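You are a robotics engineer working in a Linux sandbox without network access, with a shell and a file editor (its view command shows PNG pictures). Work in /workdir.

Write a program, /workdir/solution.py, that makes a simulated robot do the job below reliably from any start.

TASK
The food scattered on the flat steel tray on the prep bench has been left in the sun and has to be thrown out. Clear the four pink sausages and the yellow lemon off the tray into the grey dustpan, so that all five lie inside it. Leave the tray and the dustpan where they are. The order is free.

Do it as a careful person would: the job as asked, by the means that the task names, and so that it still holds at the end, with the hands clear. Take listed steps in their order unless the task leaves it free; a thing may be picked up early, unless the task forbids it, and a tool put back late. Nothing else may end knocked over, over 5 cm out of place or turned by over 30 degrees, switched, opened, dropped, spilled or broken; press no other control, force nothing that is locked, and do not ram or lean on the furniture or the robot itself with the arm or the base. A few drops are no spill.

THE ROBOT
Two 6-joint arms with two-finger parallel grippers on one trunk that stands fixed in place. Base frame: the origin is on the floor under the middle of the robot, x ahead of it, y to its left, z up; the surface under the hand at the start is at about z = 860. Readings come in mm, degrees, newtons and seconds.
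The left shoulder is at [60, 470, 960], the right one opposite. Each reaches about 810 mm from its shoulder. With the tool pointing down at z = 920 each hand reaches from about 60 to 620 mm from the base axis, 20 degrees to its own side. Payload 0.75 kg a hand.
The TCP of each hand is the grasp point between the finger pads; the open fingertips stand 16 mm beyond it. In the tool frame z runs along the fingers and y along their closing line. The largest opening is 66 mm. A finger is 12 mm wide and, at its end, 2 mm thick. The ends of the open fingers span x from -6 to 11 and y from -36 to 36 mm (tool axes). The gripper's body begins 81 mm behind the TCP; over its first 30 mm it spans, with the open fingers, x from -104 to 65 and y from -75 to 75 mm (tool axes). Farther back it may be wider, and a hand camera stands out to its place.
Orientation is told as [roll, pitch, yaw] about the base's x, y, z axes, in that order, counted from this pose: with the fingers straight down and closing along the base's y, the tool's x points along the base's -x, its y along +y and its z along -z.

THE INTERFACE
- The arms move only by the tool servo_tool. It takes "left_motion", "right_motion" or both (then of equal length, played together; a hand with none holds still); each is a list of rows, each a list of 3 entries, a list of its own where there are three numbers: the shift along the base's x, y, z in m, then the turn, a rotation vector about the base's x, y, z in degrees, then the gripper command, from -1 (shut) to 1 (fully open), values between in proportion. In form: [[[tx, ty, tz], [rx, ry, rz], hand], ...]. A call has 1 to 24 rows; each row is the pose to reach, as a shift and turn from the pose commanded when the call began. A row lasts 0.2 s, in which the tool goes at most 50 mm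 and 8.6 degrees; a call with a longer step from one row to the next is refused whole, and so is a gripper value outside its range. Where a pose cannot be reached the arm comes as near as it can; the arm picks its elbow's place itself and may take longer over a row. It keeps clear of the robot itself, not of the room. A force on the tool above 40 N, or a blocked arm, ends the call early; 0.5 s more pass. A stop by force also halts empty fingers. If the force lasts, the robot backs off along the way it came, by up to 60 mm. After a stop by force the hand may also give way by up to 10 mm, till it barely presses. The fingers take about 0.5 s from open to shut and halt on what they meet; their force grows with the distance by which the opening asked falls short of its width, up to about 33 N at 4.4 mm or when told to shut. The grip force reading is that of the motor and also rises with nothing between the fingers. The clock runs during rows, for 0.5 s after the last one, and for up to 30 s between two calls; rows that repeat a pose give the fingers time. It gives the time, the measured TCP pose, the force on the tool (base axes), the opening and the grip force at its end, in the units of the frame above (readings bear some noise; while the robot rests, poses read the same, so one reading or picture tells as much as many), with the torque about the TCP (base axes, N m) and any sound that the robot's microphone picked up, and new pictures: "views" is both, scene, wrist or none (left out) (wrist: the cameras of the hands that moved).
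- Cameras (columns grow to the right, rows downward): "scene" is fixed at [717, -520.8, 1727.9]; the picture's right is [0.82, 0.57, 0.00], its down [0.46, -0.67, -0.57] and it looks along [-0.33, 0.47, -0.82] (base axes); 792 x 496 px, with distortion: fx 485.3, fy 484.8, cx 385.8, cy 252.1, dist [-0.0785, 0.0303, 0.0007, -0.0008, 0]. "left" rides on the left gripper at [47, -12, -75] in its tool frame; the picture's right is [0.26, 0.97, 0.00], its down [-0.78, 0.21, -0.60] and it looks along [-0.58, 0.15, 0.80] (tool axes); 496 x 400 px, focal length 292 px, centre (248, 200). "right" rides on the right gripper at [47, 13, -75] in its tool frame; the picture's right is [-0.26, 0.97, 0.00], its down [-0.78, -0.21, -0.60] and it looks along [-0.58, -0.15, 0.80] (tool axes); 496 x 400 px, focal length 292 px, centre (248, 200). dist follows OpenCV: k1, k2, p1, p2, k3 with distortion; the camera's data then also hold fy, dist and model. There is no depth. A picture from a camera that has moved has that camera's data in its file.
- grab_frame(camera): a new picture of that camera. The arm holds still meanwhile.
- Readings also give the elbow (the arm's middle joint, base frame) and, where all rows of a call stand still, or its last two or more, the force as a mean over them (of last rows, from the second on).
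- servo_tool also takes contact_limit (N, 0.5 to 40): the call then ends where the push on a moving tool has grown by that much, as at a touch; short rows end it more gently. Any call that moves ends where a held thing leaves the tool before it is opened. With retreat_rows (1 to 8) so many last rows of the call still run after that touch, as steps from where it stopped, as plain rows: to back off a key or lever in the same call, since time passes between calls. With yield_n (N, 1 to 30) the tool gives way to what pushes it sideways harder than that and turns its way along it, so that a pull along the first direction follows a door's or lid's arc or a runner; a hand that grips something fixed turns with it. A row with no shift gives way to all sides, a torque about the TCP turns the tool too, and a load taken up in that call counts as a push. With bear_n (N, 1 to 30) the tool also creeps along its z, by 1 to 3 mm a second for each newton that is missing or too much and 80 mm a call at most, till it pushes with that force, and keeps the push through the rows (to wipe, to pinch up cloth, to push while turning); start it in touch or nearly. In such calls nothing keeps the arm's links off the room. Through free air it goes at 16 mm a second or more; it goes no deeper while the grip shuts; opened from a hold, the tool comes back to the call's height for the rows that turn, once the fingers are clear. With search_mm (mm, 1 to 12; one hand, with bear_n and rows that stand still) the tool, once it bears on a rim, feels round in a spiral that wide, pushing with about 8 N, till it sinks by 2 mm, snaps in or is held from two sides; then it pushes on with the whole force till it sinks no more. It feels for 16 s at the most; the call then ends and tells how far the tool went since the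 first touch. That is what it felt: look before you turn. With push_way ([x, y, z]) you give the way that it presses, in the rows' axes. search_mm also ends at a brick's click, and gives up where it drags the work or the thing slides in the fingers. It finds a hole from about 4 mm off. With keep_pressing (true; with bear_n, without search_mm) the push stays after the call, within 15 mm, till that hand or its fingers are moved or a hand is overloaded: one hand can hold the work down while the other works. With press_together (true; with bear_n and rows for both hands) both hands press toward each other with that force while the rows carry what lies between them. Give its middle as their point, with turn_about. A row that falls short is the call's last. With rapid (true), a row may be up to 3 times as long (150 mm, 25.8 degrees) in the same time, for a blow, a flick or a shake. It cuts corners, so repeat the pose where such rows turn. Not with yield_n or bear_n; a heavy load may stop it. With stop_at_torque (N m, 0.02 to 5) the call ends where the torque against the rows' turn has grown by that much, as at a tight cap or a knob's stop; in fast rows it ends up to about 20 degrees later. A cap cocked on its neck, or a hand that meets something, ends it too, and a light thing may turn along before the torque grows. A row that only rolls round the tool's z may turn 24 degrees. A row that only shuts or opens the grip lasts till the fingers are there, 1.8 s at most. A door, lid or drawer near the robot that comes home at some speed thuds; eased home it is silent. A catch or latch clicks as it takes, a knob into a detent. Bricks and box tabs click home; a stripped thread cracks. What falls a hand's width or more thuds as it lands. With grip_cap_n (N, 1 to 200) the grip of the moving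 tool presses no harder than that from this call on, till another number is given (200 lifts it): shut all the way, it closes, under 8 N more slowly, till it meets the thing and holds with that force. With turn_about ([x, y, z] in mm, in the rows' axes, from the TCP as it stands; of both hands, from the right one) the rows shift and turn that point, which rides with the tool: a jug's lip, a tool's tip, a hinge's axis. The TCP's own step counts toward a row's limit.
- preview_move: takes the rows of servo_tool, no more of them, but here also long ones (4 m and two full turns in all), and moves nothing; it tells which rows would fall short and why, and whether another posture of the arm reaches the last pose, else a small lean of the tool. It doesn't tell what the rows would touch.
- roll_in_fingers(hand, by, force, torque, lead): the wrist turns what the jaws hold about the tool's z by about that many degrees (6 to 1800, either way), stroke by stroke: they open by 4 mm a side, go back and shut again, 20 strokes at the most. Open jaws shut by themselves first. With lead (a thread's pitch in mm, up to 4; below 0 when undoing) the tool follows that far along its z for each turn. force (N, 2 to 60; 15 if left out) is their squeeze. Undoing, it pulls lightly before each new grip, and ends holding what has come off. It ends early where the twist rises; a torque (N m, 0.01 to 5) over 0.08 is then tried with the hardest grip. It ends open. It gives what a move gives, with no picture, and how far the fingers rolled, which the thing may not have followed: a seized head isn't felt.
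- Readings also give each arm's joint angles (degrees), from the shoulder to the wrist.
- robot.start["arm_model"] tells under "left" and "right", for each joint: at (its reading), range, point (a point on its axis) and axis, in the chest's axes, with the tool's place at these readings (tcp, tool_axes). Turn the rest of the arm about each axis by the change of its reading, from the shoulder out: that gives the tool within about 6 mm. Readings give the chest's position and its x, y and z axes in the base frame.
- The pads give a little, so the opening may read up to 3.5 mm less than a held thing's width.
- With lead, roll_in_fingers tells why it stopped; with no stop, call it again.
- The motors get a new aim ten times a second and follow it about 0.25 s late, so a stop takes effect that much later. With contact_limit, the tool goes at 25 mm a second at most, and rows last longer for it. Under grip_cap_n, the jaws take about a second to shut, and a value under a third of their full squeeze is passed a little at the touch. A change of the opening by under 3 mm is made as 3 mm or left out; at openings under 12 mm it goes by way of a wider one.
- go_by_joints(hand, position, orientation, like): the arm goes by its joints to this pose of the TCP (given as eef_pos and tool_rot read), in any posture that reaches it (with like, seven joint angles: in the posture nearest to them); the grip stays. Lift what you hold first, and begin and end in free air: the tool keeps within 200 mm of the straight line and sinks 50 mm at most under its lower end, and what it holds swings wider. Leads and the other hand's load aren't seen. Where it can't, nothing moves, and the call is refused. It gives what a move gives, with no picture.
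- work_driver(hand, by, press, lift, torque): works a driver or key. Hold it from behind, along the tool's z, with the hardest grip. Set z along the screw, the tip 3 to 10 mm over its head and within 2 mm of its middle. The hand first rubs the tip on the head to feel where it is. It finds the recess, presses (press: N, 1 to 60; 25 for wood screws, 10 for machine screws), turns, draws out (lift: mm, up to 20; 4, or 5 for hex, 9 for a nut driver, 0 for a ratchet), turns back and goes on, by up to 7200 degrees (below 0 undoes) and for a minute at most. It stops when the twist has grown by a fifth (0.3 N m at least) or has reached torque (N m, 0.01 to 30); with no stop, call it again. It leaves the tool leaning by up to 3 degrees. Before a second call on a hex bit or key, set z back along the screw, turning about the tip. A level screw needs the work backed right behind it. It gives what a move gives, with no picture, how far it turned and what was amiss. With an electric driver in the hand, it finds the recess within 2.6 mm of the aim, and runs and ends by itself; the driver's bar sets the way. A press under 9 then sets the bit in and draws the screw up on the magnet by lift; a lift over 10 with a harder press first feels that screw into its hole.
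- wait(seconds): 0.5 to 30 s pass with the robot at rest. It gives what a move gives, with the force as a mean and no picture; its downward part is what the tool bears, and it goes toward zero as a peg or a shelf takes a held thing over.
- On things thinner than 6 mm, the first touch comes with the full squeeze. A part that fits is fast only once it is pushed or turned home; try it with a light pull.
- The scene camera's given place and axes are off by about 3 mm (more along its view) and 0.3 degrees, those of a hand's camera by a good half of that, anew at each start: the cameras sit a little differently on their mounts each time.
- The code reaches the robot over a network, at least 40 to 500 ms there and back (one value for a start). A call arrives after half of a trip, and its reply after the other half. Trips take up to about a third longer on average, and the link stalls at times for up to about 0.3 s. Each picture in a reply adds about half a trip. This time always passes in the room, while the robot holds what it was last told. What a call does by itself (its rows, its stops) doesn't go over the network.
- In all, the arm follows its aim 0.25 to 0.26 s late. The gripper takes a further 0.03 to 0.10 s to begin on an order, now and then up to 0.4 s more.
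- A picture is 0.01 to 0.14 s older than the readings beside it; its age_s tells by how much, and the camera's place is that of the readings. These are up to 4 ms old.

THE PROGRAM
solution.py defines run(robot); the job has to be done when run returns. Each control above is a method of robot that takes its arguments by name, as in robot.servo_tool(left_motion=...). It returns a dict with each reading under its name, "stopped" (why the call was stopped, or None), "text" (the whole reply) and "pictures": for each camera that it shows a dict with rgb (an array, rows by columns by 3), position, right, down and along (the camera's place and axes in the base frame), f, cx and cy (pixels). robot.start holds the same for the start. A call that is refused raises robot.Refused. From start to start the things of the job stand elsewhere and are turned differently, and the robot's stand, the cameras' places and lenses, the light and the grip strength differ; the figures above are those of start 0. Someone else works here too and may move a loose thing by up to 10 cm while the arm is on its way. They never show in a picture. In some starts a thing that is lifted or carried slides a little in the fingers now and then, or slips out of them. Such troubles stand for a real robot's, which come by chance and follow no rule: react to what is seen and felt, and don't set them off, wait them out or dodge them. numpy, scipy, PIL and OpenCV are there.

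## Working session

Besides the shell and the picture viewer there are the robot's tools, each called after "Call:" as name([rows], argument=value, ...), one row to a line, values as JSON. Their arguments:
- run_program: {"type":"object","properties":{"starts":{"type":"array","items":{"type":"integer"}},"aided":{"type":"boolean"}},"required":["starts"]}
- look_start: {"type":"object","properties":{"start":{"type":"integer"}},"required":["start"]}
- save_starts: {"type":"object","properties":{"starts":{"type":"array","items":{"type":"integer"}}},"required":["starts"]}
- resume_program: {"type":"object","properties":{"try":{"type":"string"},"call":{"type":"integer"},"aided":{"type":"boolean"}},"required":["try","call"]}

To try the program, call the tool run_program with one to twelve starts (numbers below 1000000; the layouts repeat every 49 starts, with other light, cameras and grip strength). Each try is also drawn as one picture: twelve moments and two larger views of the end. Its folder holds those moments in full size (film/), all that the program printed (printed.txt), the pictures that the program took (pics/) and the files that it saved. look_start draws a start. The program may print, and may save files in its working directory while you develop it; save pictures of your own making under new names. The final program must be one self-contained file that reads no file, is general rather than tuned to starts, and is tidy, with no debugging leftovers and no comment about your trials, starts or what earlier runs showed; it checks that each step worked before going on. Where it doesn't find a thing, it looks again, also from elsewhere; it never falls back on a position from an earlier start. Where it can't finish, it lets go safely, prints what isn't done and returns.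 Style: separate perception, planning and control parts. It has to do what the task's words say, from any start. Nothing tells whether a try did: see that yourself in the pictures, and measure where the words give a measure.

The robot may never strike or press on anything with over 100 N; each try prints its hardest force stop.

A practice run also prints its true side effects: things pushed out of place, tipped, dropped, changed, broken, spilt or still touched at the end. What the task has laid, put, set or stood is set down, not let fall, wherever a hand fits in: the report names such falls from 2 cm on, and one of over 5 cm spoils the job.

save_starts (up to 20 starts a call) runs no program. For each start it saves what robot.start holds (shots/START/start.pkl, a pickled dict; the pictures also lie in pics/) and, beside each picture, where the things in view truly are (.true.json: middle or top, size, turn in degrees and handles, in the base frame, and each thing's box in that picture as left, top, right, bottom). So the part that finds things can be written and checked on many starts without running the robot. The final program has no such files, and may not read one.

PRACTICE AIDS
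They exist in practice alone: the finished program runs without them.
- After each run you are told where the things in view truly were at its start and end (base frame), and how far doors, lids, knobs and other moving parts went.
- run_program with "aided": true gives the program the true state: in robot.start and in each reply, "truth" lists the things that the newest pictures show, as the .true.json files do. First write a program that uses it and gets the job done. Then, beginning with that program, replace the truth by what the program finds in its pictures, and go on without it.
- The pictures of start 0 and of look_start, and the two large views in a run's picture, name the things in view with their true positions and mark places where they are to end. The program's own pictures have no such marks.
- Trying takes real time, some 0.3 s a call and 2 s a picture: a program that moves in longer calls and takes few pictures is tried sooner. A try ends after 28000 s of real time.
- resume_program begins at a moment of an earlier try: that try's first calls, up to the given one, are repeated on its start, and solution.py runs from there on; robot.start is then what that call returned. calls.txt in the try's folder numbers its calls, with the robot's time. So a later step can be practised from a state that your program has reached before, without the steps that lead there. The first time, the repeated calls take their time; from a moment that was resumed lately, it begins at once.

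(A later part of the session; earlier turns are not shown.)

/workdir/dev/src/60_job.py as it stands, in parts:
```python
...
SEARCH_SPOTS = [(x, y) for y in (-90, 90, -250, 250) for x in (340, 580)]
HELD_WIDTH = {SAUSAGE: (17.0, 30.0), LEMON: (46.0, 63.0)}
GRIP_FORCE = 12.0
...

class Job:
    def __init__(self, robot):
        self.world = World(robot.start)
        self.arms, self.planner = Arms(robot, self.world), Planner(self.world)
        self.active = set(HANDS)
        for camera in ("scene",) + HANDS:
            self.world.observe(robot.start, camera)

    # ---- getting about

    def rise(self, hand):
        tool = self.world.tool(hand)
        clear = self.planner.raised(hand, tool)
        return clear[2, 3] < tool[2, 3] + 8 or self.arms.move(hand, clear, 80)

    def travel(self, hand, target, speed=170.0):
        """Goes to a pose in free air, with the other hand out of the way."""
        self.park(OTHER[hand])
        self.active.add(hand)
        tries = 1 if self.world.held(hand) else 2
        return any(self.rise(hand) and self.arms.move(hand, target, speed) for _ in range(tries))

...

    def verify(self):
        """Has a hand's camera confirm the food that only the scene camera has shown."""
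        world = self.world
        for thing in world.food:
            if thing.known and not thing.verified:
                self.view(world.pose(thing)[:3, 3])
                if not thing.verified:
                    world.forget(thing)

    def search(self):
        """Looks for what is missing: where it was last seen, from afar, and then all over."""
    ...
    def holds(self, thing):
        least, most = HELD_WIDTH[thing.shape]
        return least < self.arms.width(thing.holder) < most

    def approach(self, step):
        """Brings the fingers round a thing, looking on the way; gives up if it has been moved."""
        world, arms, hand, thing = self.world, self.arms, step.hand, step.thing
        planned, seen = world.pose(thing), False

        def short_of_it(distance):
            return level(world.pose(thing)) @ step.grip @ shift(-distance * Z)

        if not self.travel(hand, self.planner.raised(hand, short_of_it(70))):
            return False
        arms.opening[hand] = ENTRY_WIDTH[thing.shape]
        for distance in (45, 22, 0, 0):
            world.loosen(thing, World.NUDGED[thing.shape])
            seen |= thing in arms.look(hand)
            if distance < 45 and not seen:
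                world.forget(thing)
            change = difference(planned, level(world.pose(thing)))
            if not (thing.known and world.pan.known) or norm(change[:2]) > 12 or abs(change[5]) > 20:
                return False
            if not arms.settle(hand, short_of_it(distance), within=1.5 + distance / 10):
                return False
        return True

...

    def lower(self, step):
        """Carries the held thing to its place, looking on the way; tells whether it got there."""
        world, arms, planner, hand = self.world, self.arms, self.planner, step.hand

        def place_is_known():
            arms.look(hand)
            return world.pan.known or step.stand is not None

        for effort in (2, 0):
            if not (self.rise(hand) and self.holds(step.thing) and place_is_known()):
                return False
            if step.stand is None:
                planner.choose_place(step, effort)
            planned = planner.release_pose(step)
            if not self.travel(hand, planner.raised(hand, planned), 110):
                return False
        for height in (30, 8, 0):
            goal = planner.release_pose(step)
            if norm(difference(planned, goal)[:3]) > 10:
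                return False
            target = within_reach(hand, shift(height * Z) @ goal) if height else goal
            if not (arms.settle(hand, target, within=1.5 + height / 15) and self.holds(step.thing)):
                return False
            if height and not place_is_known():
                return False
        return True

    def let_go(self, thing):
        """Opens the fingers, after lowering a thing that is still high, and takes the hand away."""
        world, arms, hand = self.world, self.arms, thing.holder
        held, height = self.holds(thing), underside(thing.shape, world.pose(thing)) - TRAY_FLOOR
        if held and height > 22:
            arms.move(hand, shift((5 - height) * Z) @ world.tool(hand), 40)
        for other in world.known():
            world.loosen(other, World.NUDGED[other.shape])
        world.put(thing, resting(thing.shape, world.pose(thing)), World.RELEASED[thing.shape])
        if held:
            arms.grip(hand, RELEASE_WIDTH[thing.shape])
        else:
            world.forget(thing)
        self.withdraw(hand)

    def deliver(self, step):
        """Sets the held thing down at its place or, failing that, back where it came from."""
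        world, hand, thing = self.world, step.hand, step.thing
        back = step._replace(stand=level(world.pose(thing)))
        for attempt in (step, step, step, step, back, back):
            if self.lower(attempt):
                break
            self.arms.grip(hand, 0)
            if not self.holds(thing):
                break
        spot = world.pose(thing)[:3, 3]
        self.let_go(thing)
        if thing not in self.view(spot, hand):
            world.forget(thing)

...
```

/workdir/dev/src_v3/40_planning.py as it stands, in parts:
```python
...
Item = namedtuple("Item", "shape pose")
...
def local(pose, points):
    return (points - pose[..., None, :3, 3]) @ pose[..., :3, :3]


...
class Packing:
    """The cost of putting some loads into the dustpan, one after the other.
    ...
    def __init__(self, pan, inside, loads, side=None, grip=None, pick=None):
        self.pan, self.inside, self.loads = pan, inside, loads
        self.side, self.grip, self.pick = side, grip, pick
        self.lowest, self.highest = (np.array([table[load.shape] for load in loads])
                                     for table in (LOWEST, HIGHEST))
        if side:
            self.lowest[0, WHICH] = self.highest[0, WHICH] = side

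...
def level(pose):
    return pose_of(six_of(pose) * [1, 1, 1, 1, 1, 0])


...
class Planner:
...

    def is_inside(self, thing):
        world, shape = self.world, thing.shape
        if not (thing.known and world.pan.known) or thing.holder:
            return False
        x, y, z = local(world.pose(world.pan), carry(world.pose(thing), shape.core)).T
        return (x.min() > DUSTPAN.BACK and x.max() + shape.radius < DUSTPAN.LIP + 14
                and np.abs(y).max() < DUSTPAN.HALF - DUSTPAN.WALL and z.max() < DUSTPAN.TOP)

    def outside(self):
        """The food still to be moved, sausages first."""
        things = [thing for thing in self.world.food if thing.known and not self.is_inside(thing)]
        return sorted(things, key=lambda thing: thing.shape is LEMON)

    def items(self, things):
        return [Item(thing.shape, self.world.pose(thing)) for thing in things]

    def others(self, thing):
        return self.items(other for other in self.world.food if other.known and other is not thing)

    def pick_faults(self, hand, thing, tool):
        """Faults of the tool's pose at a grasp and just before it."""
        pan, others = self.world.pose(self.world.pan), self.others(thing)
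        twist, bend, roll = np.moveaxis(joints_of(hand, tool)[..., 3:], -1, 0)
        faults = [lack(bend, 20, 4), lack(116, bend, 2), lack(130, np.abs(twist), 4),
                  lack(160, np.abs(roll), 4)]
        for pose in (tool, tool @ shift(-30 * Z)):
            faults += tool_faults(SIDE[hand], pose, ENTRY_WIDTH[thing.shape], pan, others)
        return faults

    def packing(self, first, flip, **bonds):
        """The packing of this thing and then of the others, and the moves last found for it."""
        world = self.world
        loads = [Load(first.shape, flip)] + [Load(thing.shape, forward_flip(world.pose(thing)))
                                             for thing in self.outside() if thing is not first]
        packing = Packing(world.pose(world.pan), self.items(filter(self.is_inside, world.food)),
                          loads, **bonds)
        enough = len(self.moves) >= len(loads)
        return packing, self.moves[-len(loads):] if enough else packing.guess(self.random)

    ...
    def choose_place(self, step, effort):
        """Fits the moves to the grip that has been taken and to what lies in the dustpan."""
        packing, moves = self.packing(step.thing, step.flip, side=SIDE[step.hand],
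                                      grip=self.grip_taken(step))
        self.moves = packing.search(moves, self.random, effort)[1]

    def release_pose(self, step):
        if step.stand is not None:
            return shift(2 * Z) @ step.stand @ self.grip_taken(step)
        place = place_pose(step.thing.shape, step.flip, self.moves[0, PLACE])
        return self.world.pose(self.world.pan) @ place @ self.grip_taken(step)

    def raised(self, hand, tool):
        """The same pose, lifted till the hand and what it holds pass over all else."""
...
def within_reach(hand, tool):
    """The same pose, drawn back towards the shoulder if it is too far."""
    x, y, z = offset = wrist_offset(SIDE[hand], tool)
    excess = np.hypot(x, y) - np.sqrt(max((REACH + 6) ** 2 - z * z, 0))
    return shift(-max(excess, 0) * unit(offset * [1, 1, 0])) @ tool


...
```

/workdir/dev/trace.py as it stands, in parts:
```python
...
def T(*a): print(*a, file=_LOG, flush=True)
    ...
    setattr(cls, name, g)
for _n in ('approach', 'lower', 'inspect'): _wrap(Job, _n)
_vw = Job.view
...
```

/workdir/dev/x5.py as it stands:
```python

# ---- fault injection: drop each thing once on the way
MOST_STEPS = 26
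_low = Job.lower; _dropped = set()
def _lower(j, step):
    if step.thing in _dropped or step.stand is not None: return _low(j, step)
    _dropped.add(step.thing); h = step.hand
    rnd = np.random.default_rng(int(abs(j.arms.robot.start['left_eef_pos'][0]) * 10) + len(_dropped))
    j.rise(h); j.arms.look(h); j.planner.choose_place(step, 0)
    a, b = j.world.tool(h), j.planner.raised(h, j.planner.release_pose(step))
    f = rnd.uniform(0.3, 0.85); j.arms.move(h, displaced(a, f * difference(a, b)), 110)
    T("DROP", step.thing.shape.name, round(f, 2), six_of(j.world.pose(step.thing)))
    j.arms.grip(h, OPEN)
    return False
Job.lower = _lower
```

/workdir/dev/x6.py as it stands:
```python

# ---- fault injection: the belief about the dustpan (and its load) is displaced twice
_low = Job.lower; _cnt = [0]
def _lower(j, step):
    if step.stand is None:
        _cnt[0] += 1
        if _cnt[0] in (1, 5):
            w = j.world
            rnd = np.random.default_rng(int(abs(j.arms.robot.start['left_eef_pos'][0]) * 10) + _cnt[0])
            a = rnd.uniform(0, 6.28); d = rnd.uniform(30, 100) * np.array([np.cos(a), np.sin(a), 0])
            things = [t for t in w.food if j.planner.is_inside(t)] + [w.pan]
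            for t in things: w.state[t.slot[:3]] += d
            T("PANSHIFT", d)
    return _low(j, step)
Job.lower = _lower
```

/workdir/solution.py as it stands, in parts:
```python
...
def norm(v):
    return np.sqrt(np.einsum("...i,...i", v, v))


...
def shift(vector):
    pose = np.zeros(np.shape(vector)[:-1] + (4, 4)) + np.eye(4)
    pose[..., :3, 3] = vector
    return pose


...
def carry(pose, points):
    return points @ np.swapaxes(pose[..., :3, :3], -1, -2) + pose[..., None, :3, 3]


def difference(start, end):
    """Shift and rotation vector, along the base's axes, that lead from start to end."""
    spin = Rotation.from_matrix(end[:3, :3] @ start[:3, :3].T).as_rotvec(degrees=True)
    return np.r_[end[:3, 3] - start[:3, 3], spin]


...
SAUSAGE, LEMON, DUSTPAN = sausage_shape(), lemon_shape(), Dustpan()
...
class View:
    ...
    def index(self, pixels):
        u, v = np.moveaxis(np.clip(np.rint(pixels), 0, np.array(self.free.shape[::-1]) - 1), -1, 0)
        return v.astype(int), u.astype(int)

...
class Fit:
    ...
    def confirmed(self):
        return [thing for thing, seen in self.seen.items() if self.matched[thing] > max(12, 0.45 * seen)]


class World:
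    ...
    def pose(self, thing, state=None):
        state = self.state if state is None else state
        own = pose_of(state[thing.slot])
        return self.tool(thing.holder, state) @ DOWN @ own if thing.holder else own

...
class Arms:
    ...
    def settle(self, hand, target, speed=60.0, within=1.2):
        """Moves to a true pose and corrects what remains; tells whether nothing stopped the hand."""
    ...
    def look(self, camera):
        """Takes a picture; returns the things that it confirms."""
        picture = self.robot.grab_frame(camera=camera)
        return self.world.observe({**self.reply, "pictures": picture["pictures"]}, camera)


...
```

```bash
cd /workdir/runs; for s in 51 57 71 75; do echo "== $s"; grep -n -A22 PANSHIFT 017_start$s/trace.txt | grep -v "vs truth\|inhand\|^[0-9]*-  *\[" | cut -c1-190 | head -44; done
```

```text
== 51
72:PANSHIFT [-35.5   5.7   0. ]
73-LOWER
74-  move r to [ 271.6 -176.6  959. ] err [-1.8  1.6 -1.1 -0.   0.7  0.2] F [  1.1   0.1 -11.3] w 24.0 d 320 
75-  look 14 right t=42 cpu=0.2 .++.+. [-0.1 -0.3 -0.5 -0.1  0.1 -0. ]
78-   search n=5 side=-1 cost=1.9 worst=0.6 [  4.9  34.6   0.3  25.9 -11.1   2.  112.3  -0.    8.5  -1. ]
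79-  move r to [608.1 -46.4 959.6] err [ 0.3 -1.1 -1.   0.7  0.4  0.4] F [-23.4 -19.1  -4.9] w 24.0 d 571 
80-  look 15 right t=47 cpu=0.2 +.+... [-1.7  2.8  0.7  0.4  0.1  0.1]
83-   search n=5 side=-1 cost=1.8 worst=0.6 [  3.9  32.7   0.1  25.7 -11.1   2.  112.3  -0.1   7.7  -1. ]
84-  move r to [606.8 -46.8 959.6] err [ 0.6 -0.8 -1.4  0.3 -0.   0.1] F [-20.2 -18.3  -4. ] w 24.0 d 571 
85-  move r to [606.8 -46.8 919.7] err [0.3 0.4 1.3 0.5 0.1 0.3] F [4.8 2.3 4.8] w 24.0 d 564 
86-  look 16 right t=50 cpu=0.2 +.+... [-0.2  0.5  0.   0.  -0.   0. ]
89-  move r to [606.4 -46.8 897.8] err [-0.4 -0.7  0.5  0.1 -0.2  0. ] F [4.4 3.6 6.1] w 24.0 d 559 
90-  look 17 right t=52 cpu=0.1 ..+... [-0.1  0.1  0.2  0.  -0.   0. ]
93-  move r to [605.9 -47.1 889.8] err [-0.2 -0.4 -0.2  0.1 -0.3  0. ] F [4.2 3.5 5.9] w 23.6 d 558 
94-LOWER -> True
--
265:PANSHIFT [28.4 17.7  0. ]
266-LOWER
267-  move r to [559.  -41.6 966.2] err [ 3.8  1.9 18.9  0.6 -1.5  0.2] F [-12.   -9.2  -8.7] w 23.2 d 589 
268-  look 47 right t=173 cpu=4.8 ..++.+ [-0.5  1.4 -1.   0.3  0.1  0.2]
271-   search n=2 side=-1 cost=28.8 worst=3.8 [  0.8   6.4   0.    0.7 -48.3   6.5  98.4  -0.1  29.8  -1. ]
272-  move r to [573.7 -15.8 984.2] err [ 1.8 -0.3 -7.4 -1.1  0.4 -0.4] F [16.4 12.6 -1.2] w 23.2 d 586 
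273-  move r to [572.  -18.8 985.1] err [ 0.9  0.9 -2.5  0.1 -0.1 -0.1] F [29.1 22.4  2.6] w 23.2 d 584 
274-  look 48 right t=183 cpu=0.2 ..++.+ [-0.   0.  -0.6  0.   0.1  0. ]
277-   search n=2 side=-1 cost=30.0 worst=3.8 [  0.8   6.4   0.    0.6 -48.5   6.6  98.3   0.   29.7  -1. ]
278-  move r to [574.2 -15.8 983.6] err [-0.7 -1.1  0.6 -0.3  0.1 -0.2] F [ 8.4  8.9 -2.8] w 23.2 d 584 
279-  move r to [586.9  -6.  918.2] err [-1.2 -5.1  1.8 -0.3 -0.1 -0.8] F [-19.4 -16.1  -0.7] w 23.2 d 580 
280-  move r to [586.9  -6.  918.2] err [-0.1 -2.7  0.   0.1 -0.3 -0.1] F [-26.2 -20.2  -1.5] w 23.2 d 581 
281-  look 49 right t=187 cpu=0.3 ..+..+ [-0.  -0.5  0.1  0.1  0.  -0. ]
284-  move r to [587.2  -6.1 895.7] err [-1.7  0.6  1.6  0.2 -0.1 -0. ] F [6.8 4.8 5.3] w 23.2 d 578 
285-  move r to [587.2  -6.1 895.7] err [-1.8  0.8  0.1 -0.1 -0.2  0.1] F [-25.5 -19.3  -1.6] w 23.2 d 578 
286-  look 50 right t=190 cpu=1.5 .....+ [ 0.  -0.2  0.2 -0.  -0.  -0. ]
== 57
43:PANSHIFT [-6.  71.1  0. ]
44-LOWER
45-  move r to [ 335.  -189.7  960.3] err [-1.8  1.4 -0.9  0.1  0.4  0.1] F [  1.4  -1.7 -10.5] w 23.3 d 340 
46-  look 11 right t=32 cpu=0.2 ..+..+ [-0.2 -0.8 -0.5 -0.2  0.1  0. ]
49-   search n=5 side=-1 cost=2.6 worst=0.7 [  4.   31.2   0.3 106.7  40.6   2.   90.7   0.9  16.7  -1. ]
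50-  move r to [ 679.2 -136.2  963.5] err [-0.4  0.8 -2.2  0.7  0.   0.5] F [-30.5 -14.4  -5.3] w 23.3 d 582 
51-  look 12 right t=36 cpu=0.2 ..+... [-0.3  0.3 -1.1 -0.   0.2 -0. ]
54-   search n=5 side=-1 cost=2.4 worst=0.7 [  3.   29.1   0.1 107.   39.5   2.   90.5   1.   16.6  -1. ]
55-  move r to [ 678.8 -136.3  963.1] err [ 0.3  0.4 -1.9  0.3 -0.2  0.7] F [-19.3 -11.5  -3.2] w 23.3 d 582 
56-  move r to [ 686.1 -132.3  920. ] err [-0.7 -0.3  0.1  0.2  0.   0.2] F [-21.4 -12.1   0.5] w 23.3 d 581 
57-  look 13 right t=40 cpu=0.2 ..+... [-0.2  0.4  0.2  0.1  0.   0. ]
60-  move r to [ 685.9 -132.3  897.9] err [ 0.   0.   1.   0.1 -0.2 -0.2] F [9.8 4.1 5.6] w 23.3 d 579 
61-  look 14 right t=42 cpu=0.2 ..+... [ 0.1 -0.2 -0.1 -0.   0.  -0. ]
64-  move r to [ 686.  -132.   889.9] err [-0.1  0.2  2.6 -0.  -0.3  0. ] F [-11.3  -7.2   3. ] w 23.3 d 578 
65-  move r to [ 686.  -132.   889.9] err [-0.1  1.4  2.8  0.4 -0.3 -0. ] F [4.1 3.2 4.2] w 23.3 d 578 
--
264:PANSHIFT [ 46.1 -70.    0. ]
265-LOWER
266-  move r to [341.4 -68.9 971. ] err [ 0.7 -0.3 -3.  -0.1  0.4 -0.2] F [ -0.9  -1.9 -10.8] w 54.7 d 497 
267-  look 51 right t=180 cpu=0.3 .+.... [ 0.  0.  0. -0. -0.  0.]
270-   search n=1 side=-1 cost=0.2 worst=0.3 [  0.   15.2   0.6  57.4 -68.3   1.  107.8   2.9   3.4  -1. ]
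271-  move r to [ 625.3 -236.4  971.6] err [ 0.1 -1.7 -1.7  0.9  0.6  0.1] F [-31.2 -11.3  -9.9] w 54.7 d 583 
272-  look 52 right t=185 cpu=0.4 .+.... [-0.1  0.5  0.3  0.1 -0.   0. ]
275-   search n=1 side=-1 cost=0.1 worst=0.3 [  0.   11.2   0.1  56.9 -68.3   1.  107.    3.    2.2  -1. ]
276-  move r to [ 625.  -236.2  972.9] err [ 2.1  1.2  6.6  0.8 -0.6  0.2] F [-10.9  -4.8 -10.1] w 54.7 d 585 
277-  move r to [ 638.1 -231.   929.6] err [-0.4 -0.4  0.2  0.2  0.1  0.1] F [-6.7 -3.8  1.4] w 54.7 d 583 
278-  look 53 right t=188 cpu=2.2 .+.X.. [-0.2  0.2 -0.3  0.   0.1  0. ]
281-  move r to [ 640.  -230.4  908. ] err [ 0.1 -0.1  1.7  0.  -0.2  0.1] F [10.   3.8  5.7] w 54.7 d 580 
282-  look 54 right t=192 cpu=0.6 .+.XXX [ 0.   0.   0.2 -0.  -0.  -0. ]
285-  move r to [ 640.2 -230.3  900.4] err [ 0.6  0.2  2.9  0.2 -0.3  0.1] F [13.8  4.2  8.6] w 54.5 d 579 
286-  move r to [ 640.2 -230.3  900.4] err [ 0.9 -0.2  1.5  0.3 -0.2 -0.2] F [14.4  3.4  9. ] w 54.2 d 578 
== 71
75:PANSHIFT [-5.6 45.2  0. ]
76-LOWER
77-  move l to [400.6 147.  961. ] err [ 0.5  0.5 -1.3 -0.1  0.3  0.5] F [  0.3   1.5 -10.2] w 24.0 d 421 
78-  look 16 left t=54 cpu=0.2 ..+... [ 0.1  0.   0.  -0.   0.   0. ]
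81-   search n=5 side=1 cost=1.1 worst=0.5 [   3.4   30.2    0.1   75.1  -66.     2.  -139.    -0.     5.6    1. ]
82-  move l to [676.9 158.1 960. ] err [-1.7 -1.2 -1.8 -1.2  0.7 -0.7] F [-27.5  11.6  -4.6] w 24.0 d 572 
83-  look 17 left t=58 cpu=0.2 ..+... [-0. -0. -0.  0.  0. -0.]
86-   search n=5 side=1 cost=1.0 worst=0.5 [   3.1   29.4    0.1   75.1  -66.     2.  -139.    -0.     5.3    1. ]
87-  move l to [676.9 158.2 959.5] err [ 2.7 -0.3  8.7 -0.4 -0.7 -0.5] F [-6.7  4.  -6.4] w 24.0 d 575 
88-  move l to [676.9 158.2 920.2] err [-1.4 -1.  -3.4 -0.3  0.4 -0.2] F [ 5.7 -2.6  6. ] w 24.0 d 563 
89-  move l to [676.9 158.2 920.2] err [ 1.  -0.7  4.2  0.  -0.1 -0.1] F [-9.4  5.5 -8. ] w 24.0 d 565 
90-  move l to [676.9 158.2 920.2] err [ 1.5 -1.8  3.3 -0.3 -0.6  0. ] F [ 23.9 -10.9   0.2] w 24.0 d 565 
91-  move l to [676.9 158.2 920.2] err [-2.1 -0.7 -4.3 -0.1  0.6 -0.2] F [ 26.5 -12.9  -1.7] w 24.0 d 563 
92-  look 18 left t=65 cpu=0.1 ..+... [-0.  -0.  -0.1 -0.   0.   0. ]
95-  move l to [676.9 158.1 898.5] err [-1.9  0.2 -2.1  0.2  0.1 -0.3] F [ 6.  -2.3  4.6] w 24.0 d 559 
96-  move l to [676.9 158.1 898.5] err [-2.   2.  -6.6  0.4  0.7 -0.1] F [-25.1  11.6  -0.2] w 24.0 d 559 
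97-  move l to [676.9 158.1 898.5] err [ 1.5 -0.5  2.2 -0.2 -0.2 -0. ] F [ 3.5 -1.4 -5.8] w 24.0 d 562 
--
296:PANSHIFT [ -4.3 -96.4   0. ]
297-LOWER
298-  move l to [323.2 -31.  958.6] err [ 1.8 -2.9  8.  -0.5 -0.1 -0.1] F [-4.9 15.8 -9.1] w 23.4 d 588 
299-  look 52 left t=189 cpu=0.2 .+.++. [-0.1 -0.  -0.4  0.   0.   0. ]
302-   search n=3 side=1 cost=2.2 worst=0.7 [  15.9   23.2    1.1   90.4    1.3    4.1 -117.3    6.4  -23.8    1. ]
303-  move l to [580.1  44.  965.5] err [ 1.5  2.1 -5.8 -1.3  0.7  2.8] F [-27.7  17.8  -6.7] w 23.4 d 581 
304-  look 53 left t=193 cpu=2.0 ...+.X [-0.   0.2 -0.2  0.1  0.   0. ]
307-   search n=3 side=1 cost=2.0 worst=0.7 [  12.9   22.     0.6   91.9    1.5    3.  -115.     5.1  -26.8    1. ]
308-  move l to [579.8  44.8 967. ] err [ 1.3  0.4 -3.5 -0.6  0.1  1.3] F [-22.6  16.2  -6.3] w 23.4 d 583 
309-  move l to [589.9  37.2 917.6] err [ 1.2  0.7  8.3 -0.8 -1.1  0.8] F [ 5.8 -5.   7.1] w 23.4 d 582 
310-  move l to [589.9  37.2 917.6] err [-1.9  1.6 -2.6  0.2  0.3  0.4] F [-22.6  15.5  -3.4] w 23.4 d 582 
311-  move l to [589.9  37.2 917.6] err [-1.1  0.4 -2.3  0.2  0.6  0.2] F [-27.5  19.3  -3.4] w 23.4 d 585 
312-  look 54 left t=200 cpu=0.2 ...+.X [ 0.   0.2  0.1  0.  -0.   0. ]
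315-  move l to [589.7  37.5 895.7] err [-1.4  0.5 -6.6  0.3  0.2  0.1] F [11.8 -8.9  3.5] w 23.4 d 578 
316-  move l to [589.7  37.5 895.7] err [-0.  -1.5  4.2 -0.3 -0.1 -0.4] F [-6.5  4.6 -8. ] w 23.4 d 580 
317-  move l to [589.7  37.5 895.7] err [ 1.9 -0.5  4.2 -0.2 -0.5  0.1] F [13.2 -9.6 -2.9] w 23.4 d 580 
318-  move l to [589.7  37.5 895.7] err [ 1.5 -0.4  2.7 -0.1 -0.5  0.2] F [ 22.1 -15.   -2.2] w 23.4 d 580 
== 75
42:PANSHIFT [ 50.2 -41.1   0. ]
43-LOWER
44-  move r to [ 331.5 -187.5  961.8] err [ 0.5  0.7 -2.1 -0.1  0.3 -0.2] F [  0.4   1.4 -10.6] w 23.8 d 341 
45-  look 11 right t=34 cpu=0.2 ..+..+ [-0.1 -0.4 -0.  -0.1 -0.   0. ]
48-   search n=5 side=-1 cost=3.9 worst=0.8 [  4.4  30.4   0.3 107.5  44.4   2.  -92.6   0.3  12.2  -1. ]
49-  move r to [631.4 -84.8 962. ] err [-0.1  0.2  2.1  0.4 -0.4  0.4] F [-25.8 -19.5  -5.6] w 23.8 d 583 
50-  look 12 right t=44 cpu=0.1 +....+ [ 0.7 -0.9 -1.6 -0.1  0.1 -0.1]
53-   search n=5 side=-1 cost=3.8 worst=0.8 [  3.6  28.9   0.2 107.4  45.2   2.  -92.6   0.4  12.2  -1. ]
54-  move r to [631.2 -84.6 961.9] err [-0.1  0.5  0.8  0.5 -0.2  0.2] F [-10.6 -10.   -1.2] w 23.8 d 583 
55-  move r to [637.9 -79.4 920.7] err [-0.8  0.1 -0.6 -0.1 -0.1 -0.2] F [-19.4 -14.9   0.6] w 23.8 d 583 
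56-  look 13 right t=48 cpu=0.2 .....+ [ 0.3 -0.3 -0.5 -0.  -0.   0. ]
59-  move r to [638.3 -78.8 898.6] err [-0.9  0.7  1.7  0.3 -0.1 -0.1] F [4.7 3.7 6.1] w 23.8 d 581 
60-  move r to [638.3 -78.8 898.6] err [-1.   0.5  0.1  0.2 -0.1  0.2] F [-6.  -3.7  2.3] w 23.8 d 581 
61-  look 14 right t=51 cpu=0.1 .....+ [ 0.2 -0.2 -0.4 -0.  -0.   0. ]
64-  move r to [638.7 -78.4 890.6] err [-0.2 -0.5  0.7 -0.3  0.2 -0.2] F [-24.1 -18.7   0.8] w 23.8 d 581 
--
271:PANSHIFT [63.3  5.4  0. ]
272-LOWER
273-  move r to [348.2 -76.9 972.8] err [ 1.6  3.2 -3.5 -0.4  0.4  0.1] F [  0.6   0.9 -10. ] w 52.6 d 501 
274-  look 52 right t=219 cpu=0.4 .+.... [ 0.   0.   0.1  0.  -0.   0. ]
277-   search n=1 side=-1 cost=3.7 worst=1.5 [  0.    3.9   0.   16.7  72.    6.  -47.5  15.   -7.7  -1. ]
278-  move r to [ 622.5 -130.9  975.9] err [-0.3 -0.9  0.6  1.1  0.4  0.5] F [-27.3 -15.8  -8.7] w 52.6 d 583 
279-  look 53 right t=224 cpu=1.2 .+.+.. [-0.2  1.4  0.4  0.2  0.   0.1]
282-   search n=2 side=-1 cost=740.9 worst=23.4 [  0.   34.8   0.   85.5 -78.6   2.9  -2.5  15.  -45.   -1. ]
283-  move r to [ 697.7 -110.9  973.4] err [-10.4  -3.7  -7.5  -0.2   7.3  -5. ] F [-23.7 -13.9  -7. ] w 52.6 d 591 stopped in row 10 (right hand): the force on the tool passed its limit at 
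284-LOWER -> False
285-  grip r 0 {} -> 52.6 9.7 
286-LOWER
287-  look 54 right t=230 cpu=1.4 .+.... [-0.2  1.4  1.2  0.2 -0.  -0. ]
290-   search n=2 side=-1 cost=4.3 worst=1.5 [  0.   28.3   0.   16.1  72.4   6.  -46.8  15.   -6.1  -1. ]
291-  move r to [ 621.8 -131.5  976.7] err [ 1.5  2.9 11.3 -0.9 -1.1 -1.2] F [-24.7 -16.   -9.2] w 52.6 d 589 stopped in row 10 (right hand): the force on the tool passed its limit at 40 N (
292-LOWER -> False
293-  grip r 0 {} -> 52.6 9.8 
```

```bash
cd /workdir/dev; cat seq.py | head -70; cat mv.py; cd ../runs; for d in 015_*; do echo -n "$d "; awk '/^LOWER$/{on=1; s=""} /^LOWER ->/{on=0; printf "%s ", s} on && /^  look/{s=s substr($6,1,1)}' $d/trace.txt; echo; done
```

```text
"""sequential replay of stored looks: python seq.py [-v] [-d n,n] run..."""
import os;os.environ['OMP_NUM_THREADS']='1'
from sol import *; import pickle,glob,sys,time
from dbg import draw,sheet
from multiprocessing import Pool
np.set_printoptions(precision=1,suppress=True,linewidth=200)
cv2.setNumThreads(1)
def err(w,t,tr):
    c=[x for x in tr or [] if x['name']==t.shape.name]
    if not c: return None
    P=w.pose(t);six=six_of(P);x=min(c,key=lambda x:norm(x['centre']-six[:3]))
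    d=six[:3]-x['centre']-[0,0,-32*(t is w.pan)]
    if t.shape is LEMON: d=d-3*np.array([np.cos(np.radians(x.get('yaw',0))),np.sin(np.radians(x.get('yaw',0))),0])
    return np.r_[d,(six[3]-x.get('yaw',0)+90)%180-90]
def replay(a):
    run,verbose,show=a
    d=sorted(glob.glob('/workdir/runs/*'+run))[-1];out=[];w=None;held=None;ims=[];stats=dict(X=0,conf=0,held=[],rest=[],t=0);last={}
    for n,f in enumerate(sorted(glob.glob(d+'/o*.pkl')),1):
        st,cov,joints,flags,reply,pics=pickle.load(open(f,'rb'));reply['pictures']=pics;cam=list(pics)[0]
        if w is None: w=World(reply)
        A=[w.pan]+w.food;k=[i for i,f in enumerate(flags) if f[1]]
        if held and not k:
            o=World(reply);o.state=st;i=oi;P=pose_of(st[([o.pan]+o.food)[i].slot])
            w.follow(reply);w.put(held,P,World.RELEASED[held.shape]);held=None
            if not flags[i][0]: w.forget(A[hi])
        w.follow(reply)
        if k and not held:
            oi=k[0];hand=flags[oi][1];c=[t for t in w.food if t.known and t.shape is A[oi].shape]
            if c: held=min(c,key=lambda t:norm(w.pose(t)[:3,3]-w.tool(hand)[:3,3]));hi=A.index(held);w.grasp(held,hand)
        was={t:w.pose(t) for t in w.known()};t0=time.time();conf=w.observe(reply,cam);stats['t']+=time.time()-t0
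        E={t:err(w,t,reply.get('truth')) for t in w.known()}
        if E.get(w.pan) is not None: last=E[w.pan]
        s=''.join('+' if t in conf else ('.' if t.known else 'X') for t in A);notes=[]
        for t in was:
            if not t.known: notes.append(f'lost{A.index(t)}');stats['X']+=1
            elif not t.holder and norm((w.pose(t)-was[t])[:3,3])>12: notes.append(f'jump{A.index(t)} {norm((w.pose(t)-was[t])[:3,3]):.0f}')
        stats['conf']+=len(conf)
        for t,e in E.items():
            if e is not None and t is not w.pan and len(last):
                r=e-np.r_[last[:2],0,0]
                if norm(r[:3])<25 or t in conf or t.holder:
                    (stats['held'] if t.holder else stats['rest']).append(r)
                    if verbose or (t in conf or t.holder) and (norm(r[:3])>7 or abs(r[3])>(7 if t.shape is SAUSAGE else 14)): notes.append(f"{A.index(t)}{'h' if t.holder else ''}:{r[0]:.0f},{r[1]:.0f},{r[2]:.0f},{r[3]:.0f}")
        if verbose and held: notes.append(str(w.state[held.slot]))
        if verbose or notes: out.append(f'{n}{cam[0]} {s} '+' '.join(notes))
        if n in show:
            im=draw(w,reply,cam);cv2.putText(im,str(n),(5,im.shape[0]-10),0,0.8,(255,255,0),2);ims.append(cv2.resize(im,(496,int(im.shape[0]*496/im.shape[1]))))
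    return run,out,stats,ims
if __name__=='__main__':
    args=sys.argv[1:];v='-v' in args;q='-q' in args;args=[a for a in args if a not in('-v','-q')];jobs=[]
    for a in args:
        r,_,s=a.partition(':');show=[int(x) for x in s.split(',')] if s else []
        jobs+=[(os.path.basename(d),v,show) for d in sorted(glob.glob('/workdir/runs/'+r+('*' if '_' not in r else '')))]
    H=[];R=[];I=[]
    with Pool(2) as p:
        for run,out,st,ims in p.imap(replay,jobs):
            print(run,'lost',st['X'],'conf',st['conf'],f"cpu {st['t']:.0f}",'' if q else ('\n' if v else ' | ').join(['']+out),flush=True);H+=st['held'];R+=st['rest'];I+=ims
    for n,a in(('held',H),('rest',R)): a=np.array(a);print(n,len(a),'mean',a.mean(0),'std',a.std(0),'p95',np.percentile(np.abs(a),95,axis=0))
    if I: sheet(I,4)
"""when did unheld things truly move"""
import pickle,glob,sys,numpy as np
for d in sorted(sum([glob.glob('/workdir/runs/'+a+'*') for a in sys.argv[1:]],[])):
    known=[];out=[]
    for n,f in enumerate(sorted(glob.glob(d+'/o*.pkl')),1):
        st,cov,joints,flags,reply,pics=pickle.load(open(f,'rb'))
        tr=[t for t in reply.get('truth') or [] if t['name'] in('sausage','lemon','dustpan','steel tray','potato')]
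        tcp=[np.array(reply[h+'_eef_pos']) for h in('left','right') if reply[h+'_gripper_width']<60 and reply[h+'_finger_force']>3]
        used=[]
        for t in sorted(tr,key=lambda t:min([np.linalg.norm(k['c']-t['centre']) for k in known if k['name']==t['name']],default=0)):
            c=np.array(t['centre'],float);held=any(f[1] for f in flags) and t['name'] in('sausage','lemon') and any(np.linalg.norm(c-p)<55 for p in tcp) and c[2]>879+16*(t['name']=='lemon')
            C=[k for k in known if k['name']==t['name'] and not any(k is u for u in used)]
            if not C or (t['name']=='sausage' and sum(k['name']=='sausage' for k in known)<4 and min(np.linalg.norm(k['c']-c) for k in C)>30):
                k=dict(name=t['name'],c=c,n=n,held=False);known.append(k);used.append(k);continue
            H=[k for k in C if k['held']]
            k=H[0] if held and H else min(C,key=lambda k:np.linalg.norm(k['c']-c));used.append(k);D=c-k['c']
            if not held and np.linalg.norm(D[:2] if k['held'] else D)>(6 if k['held'] else 2.5): out.append(f"{k['n']}-{n}:{t['name'][0]}{'*' if k['held'] else ''}({D[0]:.0f},{D[1]:.0f},{D[2]:.0f})")
            k.update(c=c,n=n,held=held)
    print(d.split('/')[-1],*out)
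015_start49 . ++++ .+++ .+++ .+++ ++++ 
015_start53 .+++ .+++ .+++ .++. .+++ 
015_start54 .+++ .+++ ++++ .+++ .+++ 
015_start55 .+++ .+++ .++. .+++ .+++ 
015_start56 .+++ .+.. .+++ .+++ .... 
015_start58 .+++ .+++ .+++ .++. .+++ 
015_start59 .+++ . .+++ +.++ .++. ++++ 
015_start60 ++++ +++. .+++ .+++ .... 
015_start62 .+++ .+++ .+++ .++. ++++ 
015_start65 ++++ ++++ .+++ ..++ ++++ 
015_start67 .+++  .+++ ++++ .+++ ++++ 
015_start69  .++. .+++ .+++ .+++ .++. 
```

```bash
cd /workdir/dev; python - <<'EOF'
import re
p='src/60_job.py'; s=open(p).read()
old=s[s.index('    def lower(self, step):'):s.index('    def let_go(self, thing):')]
new='''    def hover(self, step, effort):
        """Carries the held thing to above its place; tells whether it got there."""
        planner, hand = self.planner, step.hand
        if step.stand is None:
            planner.choose_place(step, effort)
        above = planner.raised(hand, planner.release_pose(step))
        return self.travel(hand, above, 110) and self.holds(step.thing)

    def aim(self, step):
        """Brings the held thing above a place that a new picture has confirmed."""
        world, hand = self.world, step.hand
        if not (self.rise(hand) and self.holds(step.thing)):
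            return False
        self.arms.look(hand)
        if step.stand is not None:
            return self.hover(step, 0)
        if not ((world.pan.known or self.see_pan(hand)) and self.hover(step, 2)):
            return False
        expected = world.pose(world.pan)
        return self.see_pan(hand) and is_near(expected, world.pose(world.pan)) and self.hover(step, 0)

    def lower(self, step):
        """Lowers the held thing to its place, looking on the way; tells whether it got there."""
        world, arms, hand = self.world, self.arms, step.hand
        planned = self.planner.release_pose(step)
        for height in (30, 8, 0):
            goal = self.planner.release_pose(step)
            if norm(difference(planned, goal)[:3]) > 10:
                return False
            target = within_reach(hand, shift(height * Z) @ goal) if height else goal
            if not (arms.settle(hand, target, within=1.5 + height / 15) and self.holds(step.thing)):
                return False
            if height:
                arms.look(hand)
            if step.stand is None and not world.pan.known:
                return False
        return True

'''
s=s.replace(old,new)
s=s.replace('''            if self.lower(attempt):
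''','''            if self.aim(attempt) and self.lower(attempt):
''')
s=s.replace('''    def verify(self):
''','''    def see_pan(self, hand):
        """Tells whether a camera shows the dustpan, if need be with this hand drawn back."""
        pan, tool = self.world.pan, self.world.tool(hand)
        if pan in self.arms.look(hand) or pan in self.arms.look("scene"):
            return True
        self.travel(hand, shift(min(DRAWN_BACK - tool[0, 3], 0) * X) @ tool, 110)
        return pan in self.arms.look("scene")

    def verify(self):
''')
s=s.replace('''HELD_WIDTH =''','''DRAWN_BACK = 380.0
HELD_WIDTH =''')
s=s.replace('''class Job:
''','''def is_near(expected, pose):
    change = difference(expected, pose)
    return norm(change[:2]) < 12 and abs(change[5]) < 20


class Job:
''')
s=s.replace('''            change = difference(planned, level(world.pose(thing)))
            if not (thing.known and world.pan.known) or norm(change[:2]) > 12 or abs(change[5]) > 20:
''','''            if not (thing.known and world.pan.known and is_near(planned, level(world.pose(thing)))):
''')
open(p,'w').write(s)

p='src/40_planning.py'; s=open(p).read()
old=s[s.index('    def is_inside(self, thing):'):s.index('    def outside(self):')]
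new='''    def in_pan(self, item):
        x, y, z = local(self.world.pose(self.world.pan), carry(item.pose, item.shape.core)).T
        return (x.min() > DUSTPAN.BACK and x.max() + item.shape.radius < DUSTPAN.LIP + 14
                and np.abs(y).max() < DUSTPAN.HALF - DUSTPAN.WALL and z.max() < DUSTPAN.TOP)

    def is_inside(self, thing):
        return (thing.known and self.world.pan.known and not thing.holder
                and self.in_pan(Item(thing.shape, self.world.pose(thing))))

'''
s=s.replace(old,new)
old=s[s.index('    def items(self, things):'):s.index('    def pick_faults(')]
new='''    def others(self, thing):
        """The rest of the food; what has been lost from view counts as lying where it last did."""
        poses = {other: self.world.pose(other) if other.known else other.last_pose
                 for other in self.world.food if other is not thing}
        return [Item(other.shape, pose) for other, pose in poses.items() if pose is not None]

'''
s=s.replace(old,new)
s=s.replace('''        packing = Packing(world.pose(world.pan), self.items(filter(self.is_inside, world.food)),
                          loads, **bonds)
''','''        packing = Packing(world.pose(world.pan), filter(self.in_pan, self.others(first)), loads, **bonds)
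''')
s=s.replace('''        self.pan, self.inside, self.loads = pan, inside, loads
''','''        self.pan, self.inside, self.loads = pan, list(inside), loads
''')
s=s.replace('''        self.moves = packing.search(moves, self.random, effort)[1]
''','''        self.moves = packing.search(moves, self.random, effort if len(moves) == len(self.moves) else 3)[1]
''')
open(p,'w').write(s)
EOF
sed -i "s/for _n in ('approach', 'lower', 'inspect')/for _n in ('approach', 'aim', 'see_pan', 'lower', 'inspect')/" trace.py
sed -i 's/Job.lower/Job.aim/g' x5.py x6.py
sed -i 's/_cnt\[0\] in (1, 5)/_cnt[0] in (1, 4, 7)/' x6.py
cat > x7.py <<'EOF'

# ---- fault injection: the hand's picture never counts for the dustpan
def _see_pan(self, hand):
    pan, tool = self.world.pan, self.world.tool(hand)
    self.arms.look(hand)
    if pan in self.arms.look("scene"): T("SCENE OK"); return True
    self.travel(hand, shift(min(DRAWN_BACK - tool[0, 3], 0) * X) @ tool, 110)
    r = pan in self.arms.look("scene"); T("SCENE BACK", r); return r
Job.see_pan = _see_pan
EOF
./build.sh trace.py x7.py; python -c "import ast;ast.parse(open('../solution.py').read())"
```

```text
(no output)
```

Call:
run_program(starts=[56,60,71], aided=true)

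```text
start 56: the program ran to its end; ended at 358 s after 164 calls; force stops 0; side effects: none; picture: runs/018_start56/film.png
truly, at the start (base frame, mm): lemon middle [340.0, 35.0, 892.0], turned 0.0 degrees; dustpan middle [678.0, 96.0, 892.0], turned -88.0 degrees; sausage middle [350.0, -90.0, 876.0], turned 2.0 degrees; sausage middle [360.0, -30.0, 876.0], turned -2.0 degrees; sausage middle [345.0, 95.0, 876.0], turned 2.0 degrees; sausage middle [350.0, 150.0, 876.0], turned 0.0 degrees; potato middle [370.0, 330.0, 886.0], turned 0.0 degrees; steel tray middle [350.0, 30.0, 870.0], turned -90.0 degrees; small enamel baking dish middle [625.0, 375.0, 890.0], turned 0.0 degrees
truly, at the end (base frame, mm): lemon middle [617.0, 105.0, 892.0], turned -11.0 degrees; dustpan middle [679.0, 95.0, 892.0], turned -88.0 degrees; sausage middle [695.0, -2.0, 877.0], turned 9.0 degrees; sausage middle [622.0, 33.0, 876.0], turned 22.0 degrees; sausage middle [634.0, 9.0, 876.0], turned 23.0 degrees; sausage middle [687.0, 75.0, 876.0], turned -62.0 degrees; potato middle [370.0, 330.0, 886.0], turned 0.0 degrees; steel tray middle [350.0, 30.0, 870.0], turned -90.0 degrees
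truly, parts that move: igniter button slides from 0 (shut) to 6 (open) mm: -0 at the start, -0 to -0 on the way, -0 at the end; dial turns from 0 (shut) to 355 (open) degrees: 0 at the start, 0 to 0 on the way, 0 at the end
The four sausages and the lemon lie in the dustpan.

start 60: the program ran to its end; ended at 232 s after 148 calls; force stops 0; side effects: none; picture: runs/018_start60/film.png
truly, at the start (base frame, mm): lemon middle [340.0, 85.0, 892.0], turned 0.0 degrees; dustpan middle [648.0, -10.0, 892.0], turned 93.0 degrees; sausage middle [350.0, -40.0, 876.0], turned 2.0 degrees; sausage middle [360.0, 20.0, 876.0], turned -2.0 degrees; sausage middle [345.0, 145.0, 876.0], turned 2.0 degrees; sausage middle [350.0, 200.0, 876.0], turned 0.0 degrees; potato middle [370.0, 380.0, 886.0], turned 0.0 degrees; steel tray middle [350.0, 80.0, 870.0], turned -90.0 degrees; small enamel baking dish middle [625.0, 425.0, 890.0], turned 0.0 degrees
truly, at the end (base frame, mm): lemon middle [572.0, 0.0, 892.0], turned -30.0 degrees; dustpan middle [648.0, -10.0, 892.0], turned 93.0 degrees; sausage middle [581.0, 65.0, 876.0], turned -40.0 degrees; sausage middle [632.0, 60.0, 876.0], turned -55.0 degrees; sausage middle [683.0, 32.0, 876.0], turned -64.0 degrees; sausage middle [704.0, 75.0, 876.0], turned -38.0 degrees; potato middle [370.0, 380.0, 886.0], turned 0.0 degrees; steel tray middle [350.0, 80.0, 870.0], turned -90.0 degrees; igniter button middle [500.0, -500.0, 812.0], slid to -0.0 (shut 0.0, open 6.0)
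truly, parts that move: dial turns from 0 (shut) to 355 (open) degrees: 0 at the start, 0 to 0 on the way, 0 at the end; igniter button slides from 0 (shut) to 6 (open) mm: -0 at the start, -0 to -0 on the way, -0 at the end
The four sausages and the lemon lie in the dustpan.

start 71: the program ran to its end; ended at 204 s after 169 calls; force stops 0; side effects: none; picture: runs/018_start71/film.png
truly, at the start (base frame, mm): lemon middle [340.0, 35.0, 892.0], turned 0.0 degrees; dustpan middle [635.0, 21.0, 892.0], turned 91.0 degrees; sausage middle [350.0, -90.0, 876.0], turned 2.0 degrees; sausage middle [360.0, -30.0, 876.0], turned -2.0 degrees; sausage middle [345.0, 95.0, 876.0], turned 2.0 degrees; sausage middle [350.0, 150.0, 876.0], turned 0.0 degrees; steel tray middle [350.0, 30.0, 870.0], turned -90.0 degrees; potato middle [370.0, 330.0, 886.0], turned 0.0 degrees; small enamel baking dish middle [625.0, 375.0, 890.0], turned 0.0 degrees
truly, at the end (base frame, mm): lemon middle [560.0, 98.0, 893.0], turned -27.0 degrees; dustpan middle [635.0, 21.0, 892.0], turned 91.0 degrees; sausage middle [636.0, 100.0, 876.0], turned -43.0 degrees; sausage middle [581.0, 26.0, 876.0], turned -20.0 degrees; sausage middle [656.0, 35.0, 876.0], turned -25.0 degrees; sausage middle [694.0, 94.0, 876.0], turned -45.0 degrees; potato middle [370.0, 330.0, 886.0], turned 0.0 degrees; steel tray middle [350.0, 30.0, 870.0], turned -90.0 degrees; berry bowl middle [570.0, 535.0, 894.0], turned -90.0 degrees; small enamel baking dish middle [625.0, 375.0, 890.0], turned 0.0 degrees
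truly, parts that move: dial turns from 0 (shut) to 355 (open) degrees: 0 at the start, 0 to 0 on the way, 0 at the end
The four sausages and the lemon lie in the dustpan.
```

```bash
cd /workdir/runs; for s in 56 60 71; do echo "== $s"; grep -A1 "look.*scene\|SCENE" 018_start$s/trace.txt | grep "look\|SCENE" | cut -c1-70 | paste -sd' ' | sed 's/  look/\n look/g'; done; cat ../dev/mix.py
```

```text
== 56

 look 1 scene t=0 cpu=2.4 ++++++  
 look 13 scene t=76 cpu=1.7 ++++++  SCENE OK 
 look 24 scene t=156 cpu=0.5 +.+.++  SCENE OK 
 look 35 scene t=218 cpu=1.0 ++++++  SCENE OK 
 look 46 scene t=269 cpu=0.8 ++++++  SCENE OK 
 look 57 scene t=320 cpu=2.0 ++++++  SCENE OK
== 60

 look 1 scene t=0 cpu=3.6 ++++++  
 look 13 scene t=41 cpu=1.4 ++++++  SCENE OK 
 look 24 scene t=81 cpu=1.6 ++++++  SCENE OK 
 look 35 scene t=130 cpu=2.4 ++++++  SCENE OK 
 look 46 scene t=167 cpu=1.7 ++++++  SCENE OK 
 look 57 scene t=203 cpu=2.8 ++++++  SCENE OK
== 71

 look 1 scene t=0 cpu=2.4 ++++++  
 look 13 scene t=32 cpu=0.7 ++++++  SCENE OK 
 look 24 scene t=64 cpu=0.9 ++++++  SCENE OK 
 look 35 scene t=93 cpu=0.9 ++++++  SCENE OK 
 look 52 scene t=145 cpu=0.8 ++++++  SCENE OK 
 look 63 scene t=180 cpu=0.2 ++++++  SCENE OK
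import sys,glob,cv2,numpy as np
from dbg import sheet
ims=[]
for a in sys.argv[2:]:
    r,ks=a.split(':');d=sorted(glob.glob('/workdir/runs/*'+r))[-1]
    for k in ks.split(','):
        i=cv2.imread(f'{d}/v{int(k):03d}.jpg');ims.append(cv2.resize(i,(496,int(i.shape[0]*496/i.shape[1]))))
sheet(ims,int(sys.argv[1]))
```

```bash
cd /workdir/dev; python - <<'EOF'
import cv2,numpy as np
ims=[]
for r,ks in (('018_start56',(24,57)),('018_start60',(35,57)),('018_start71',(35,63))):
    for k in ks:
        i=cv2.imread(f'/workdir/runs/{r}/v{k:03d}.jpg'); ims.append(cv2.resize(i[60:360,250:650],None,fx=1.3,fy=1.3))
cv2.imwrite('m0.png',np.vstack([np.hstack(ims[:3]),np.hstack(ims[3:])]))
EOF
```

```text
(no output)
```

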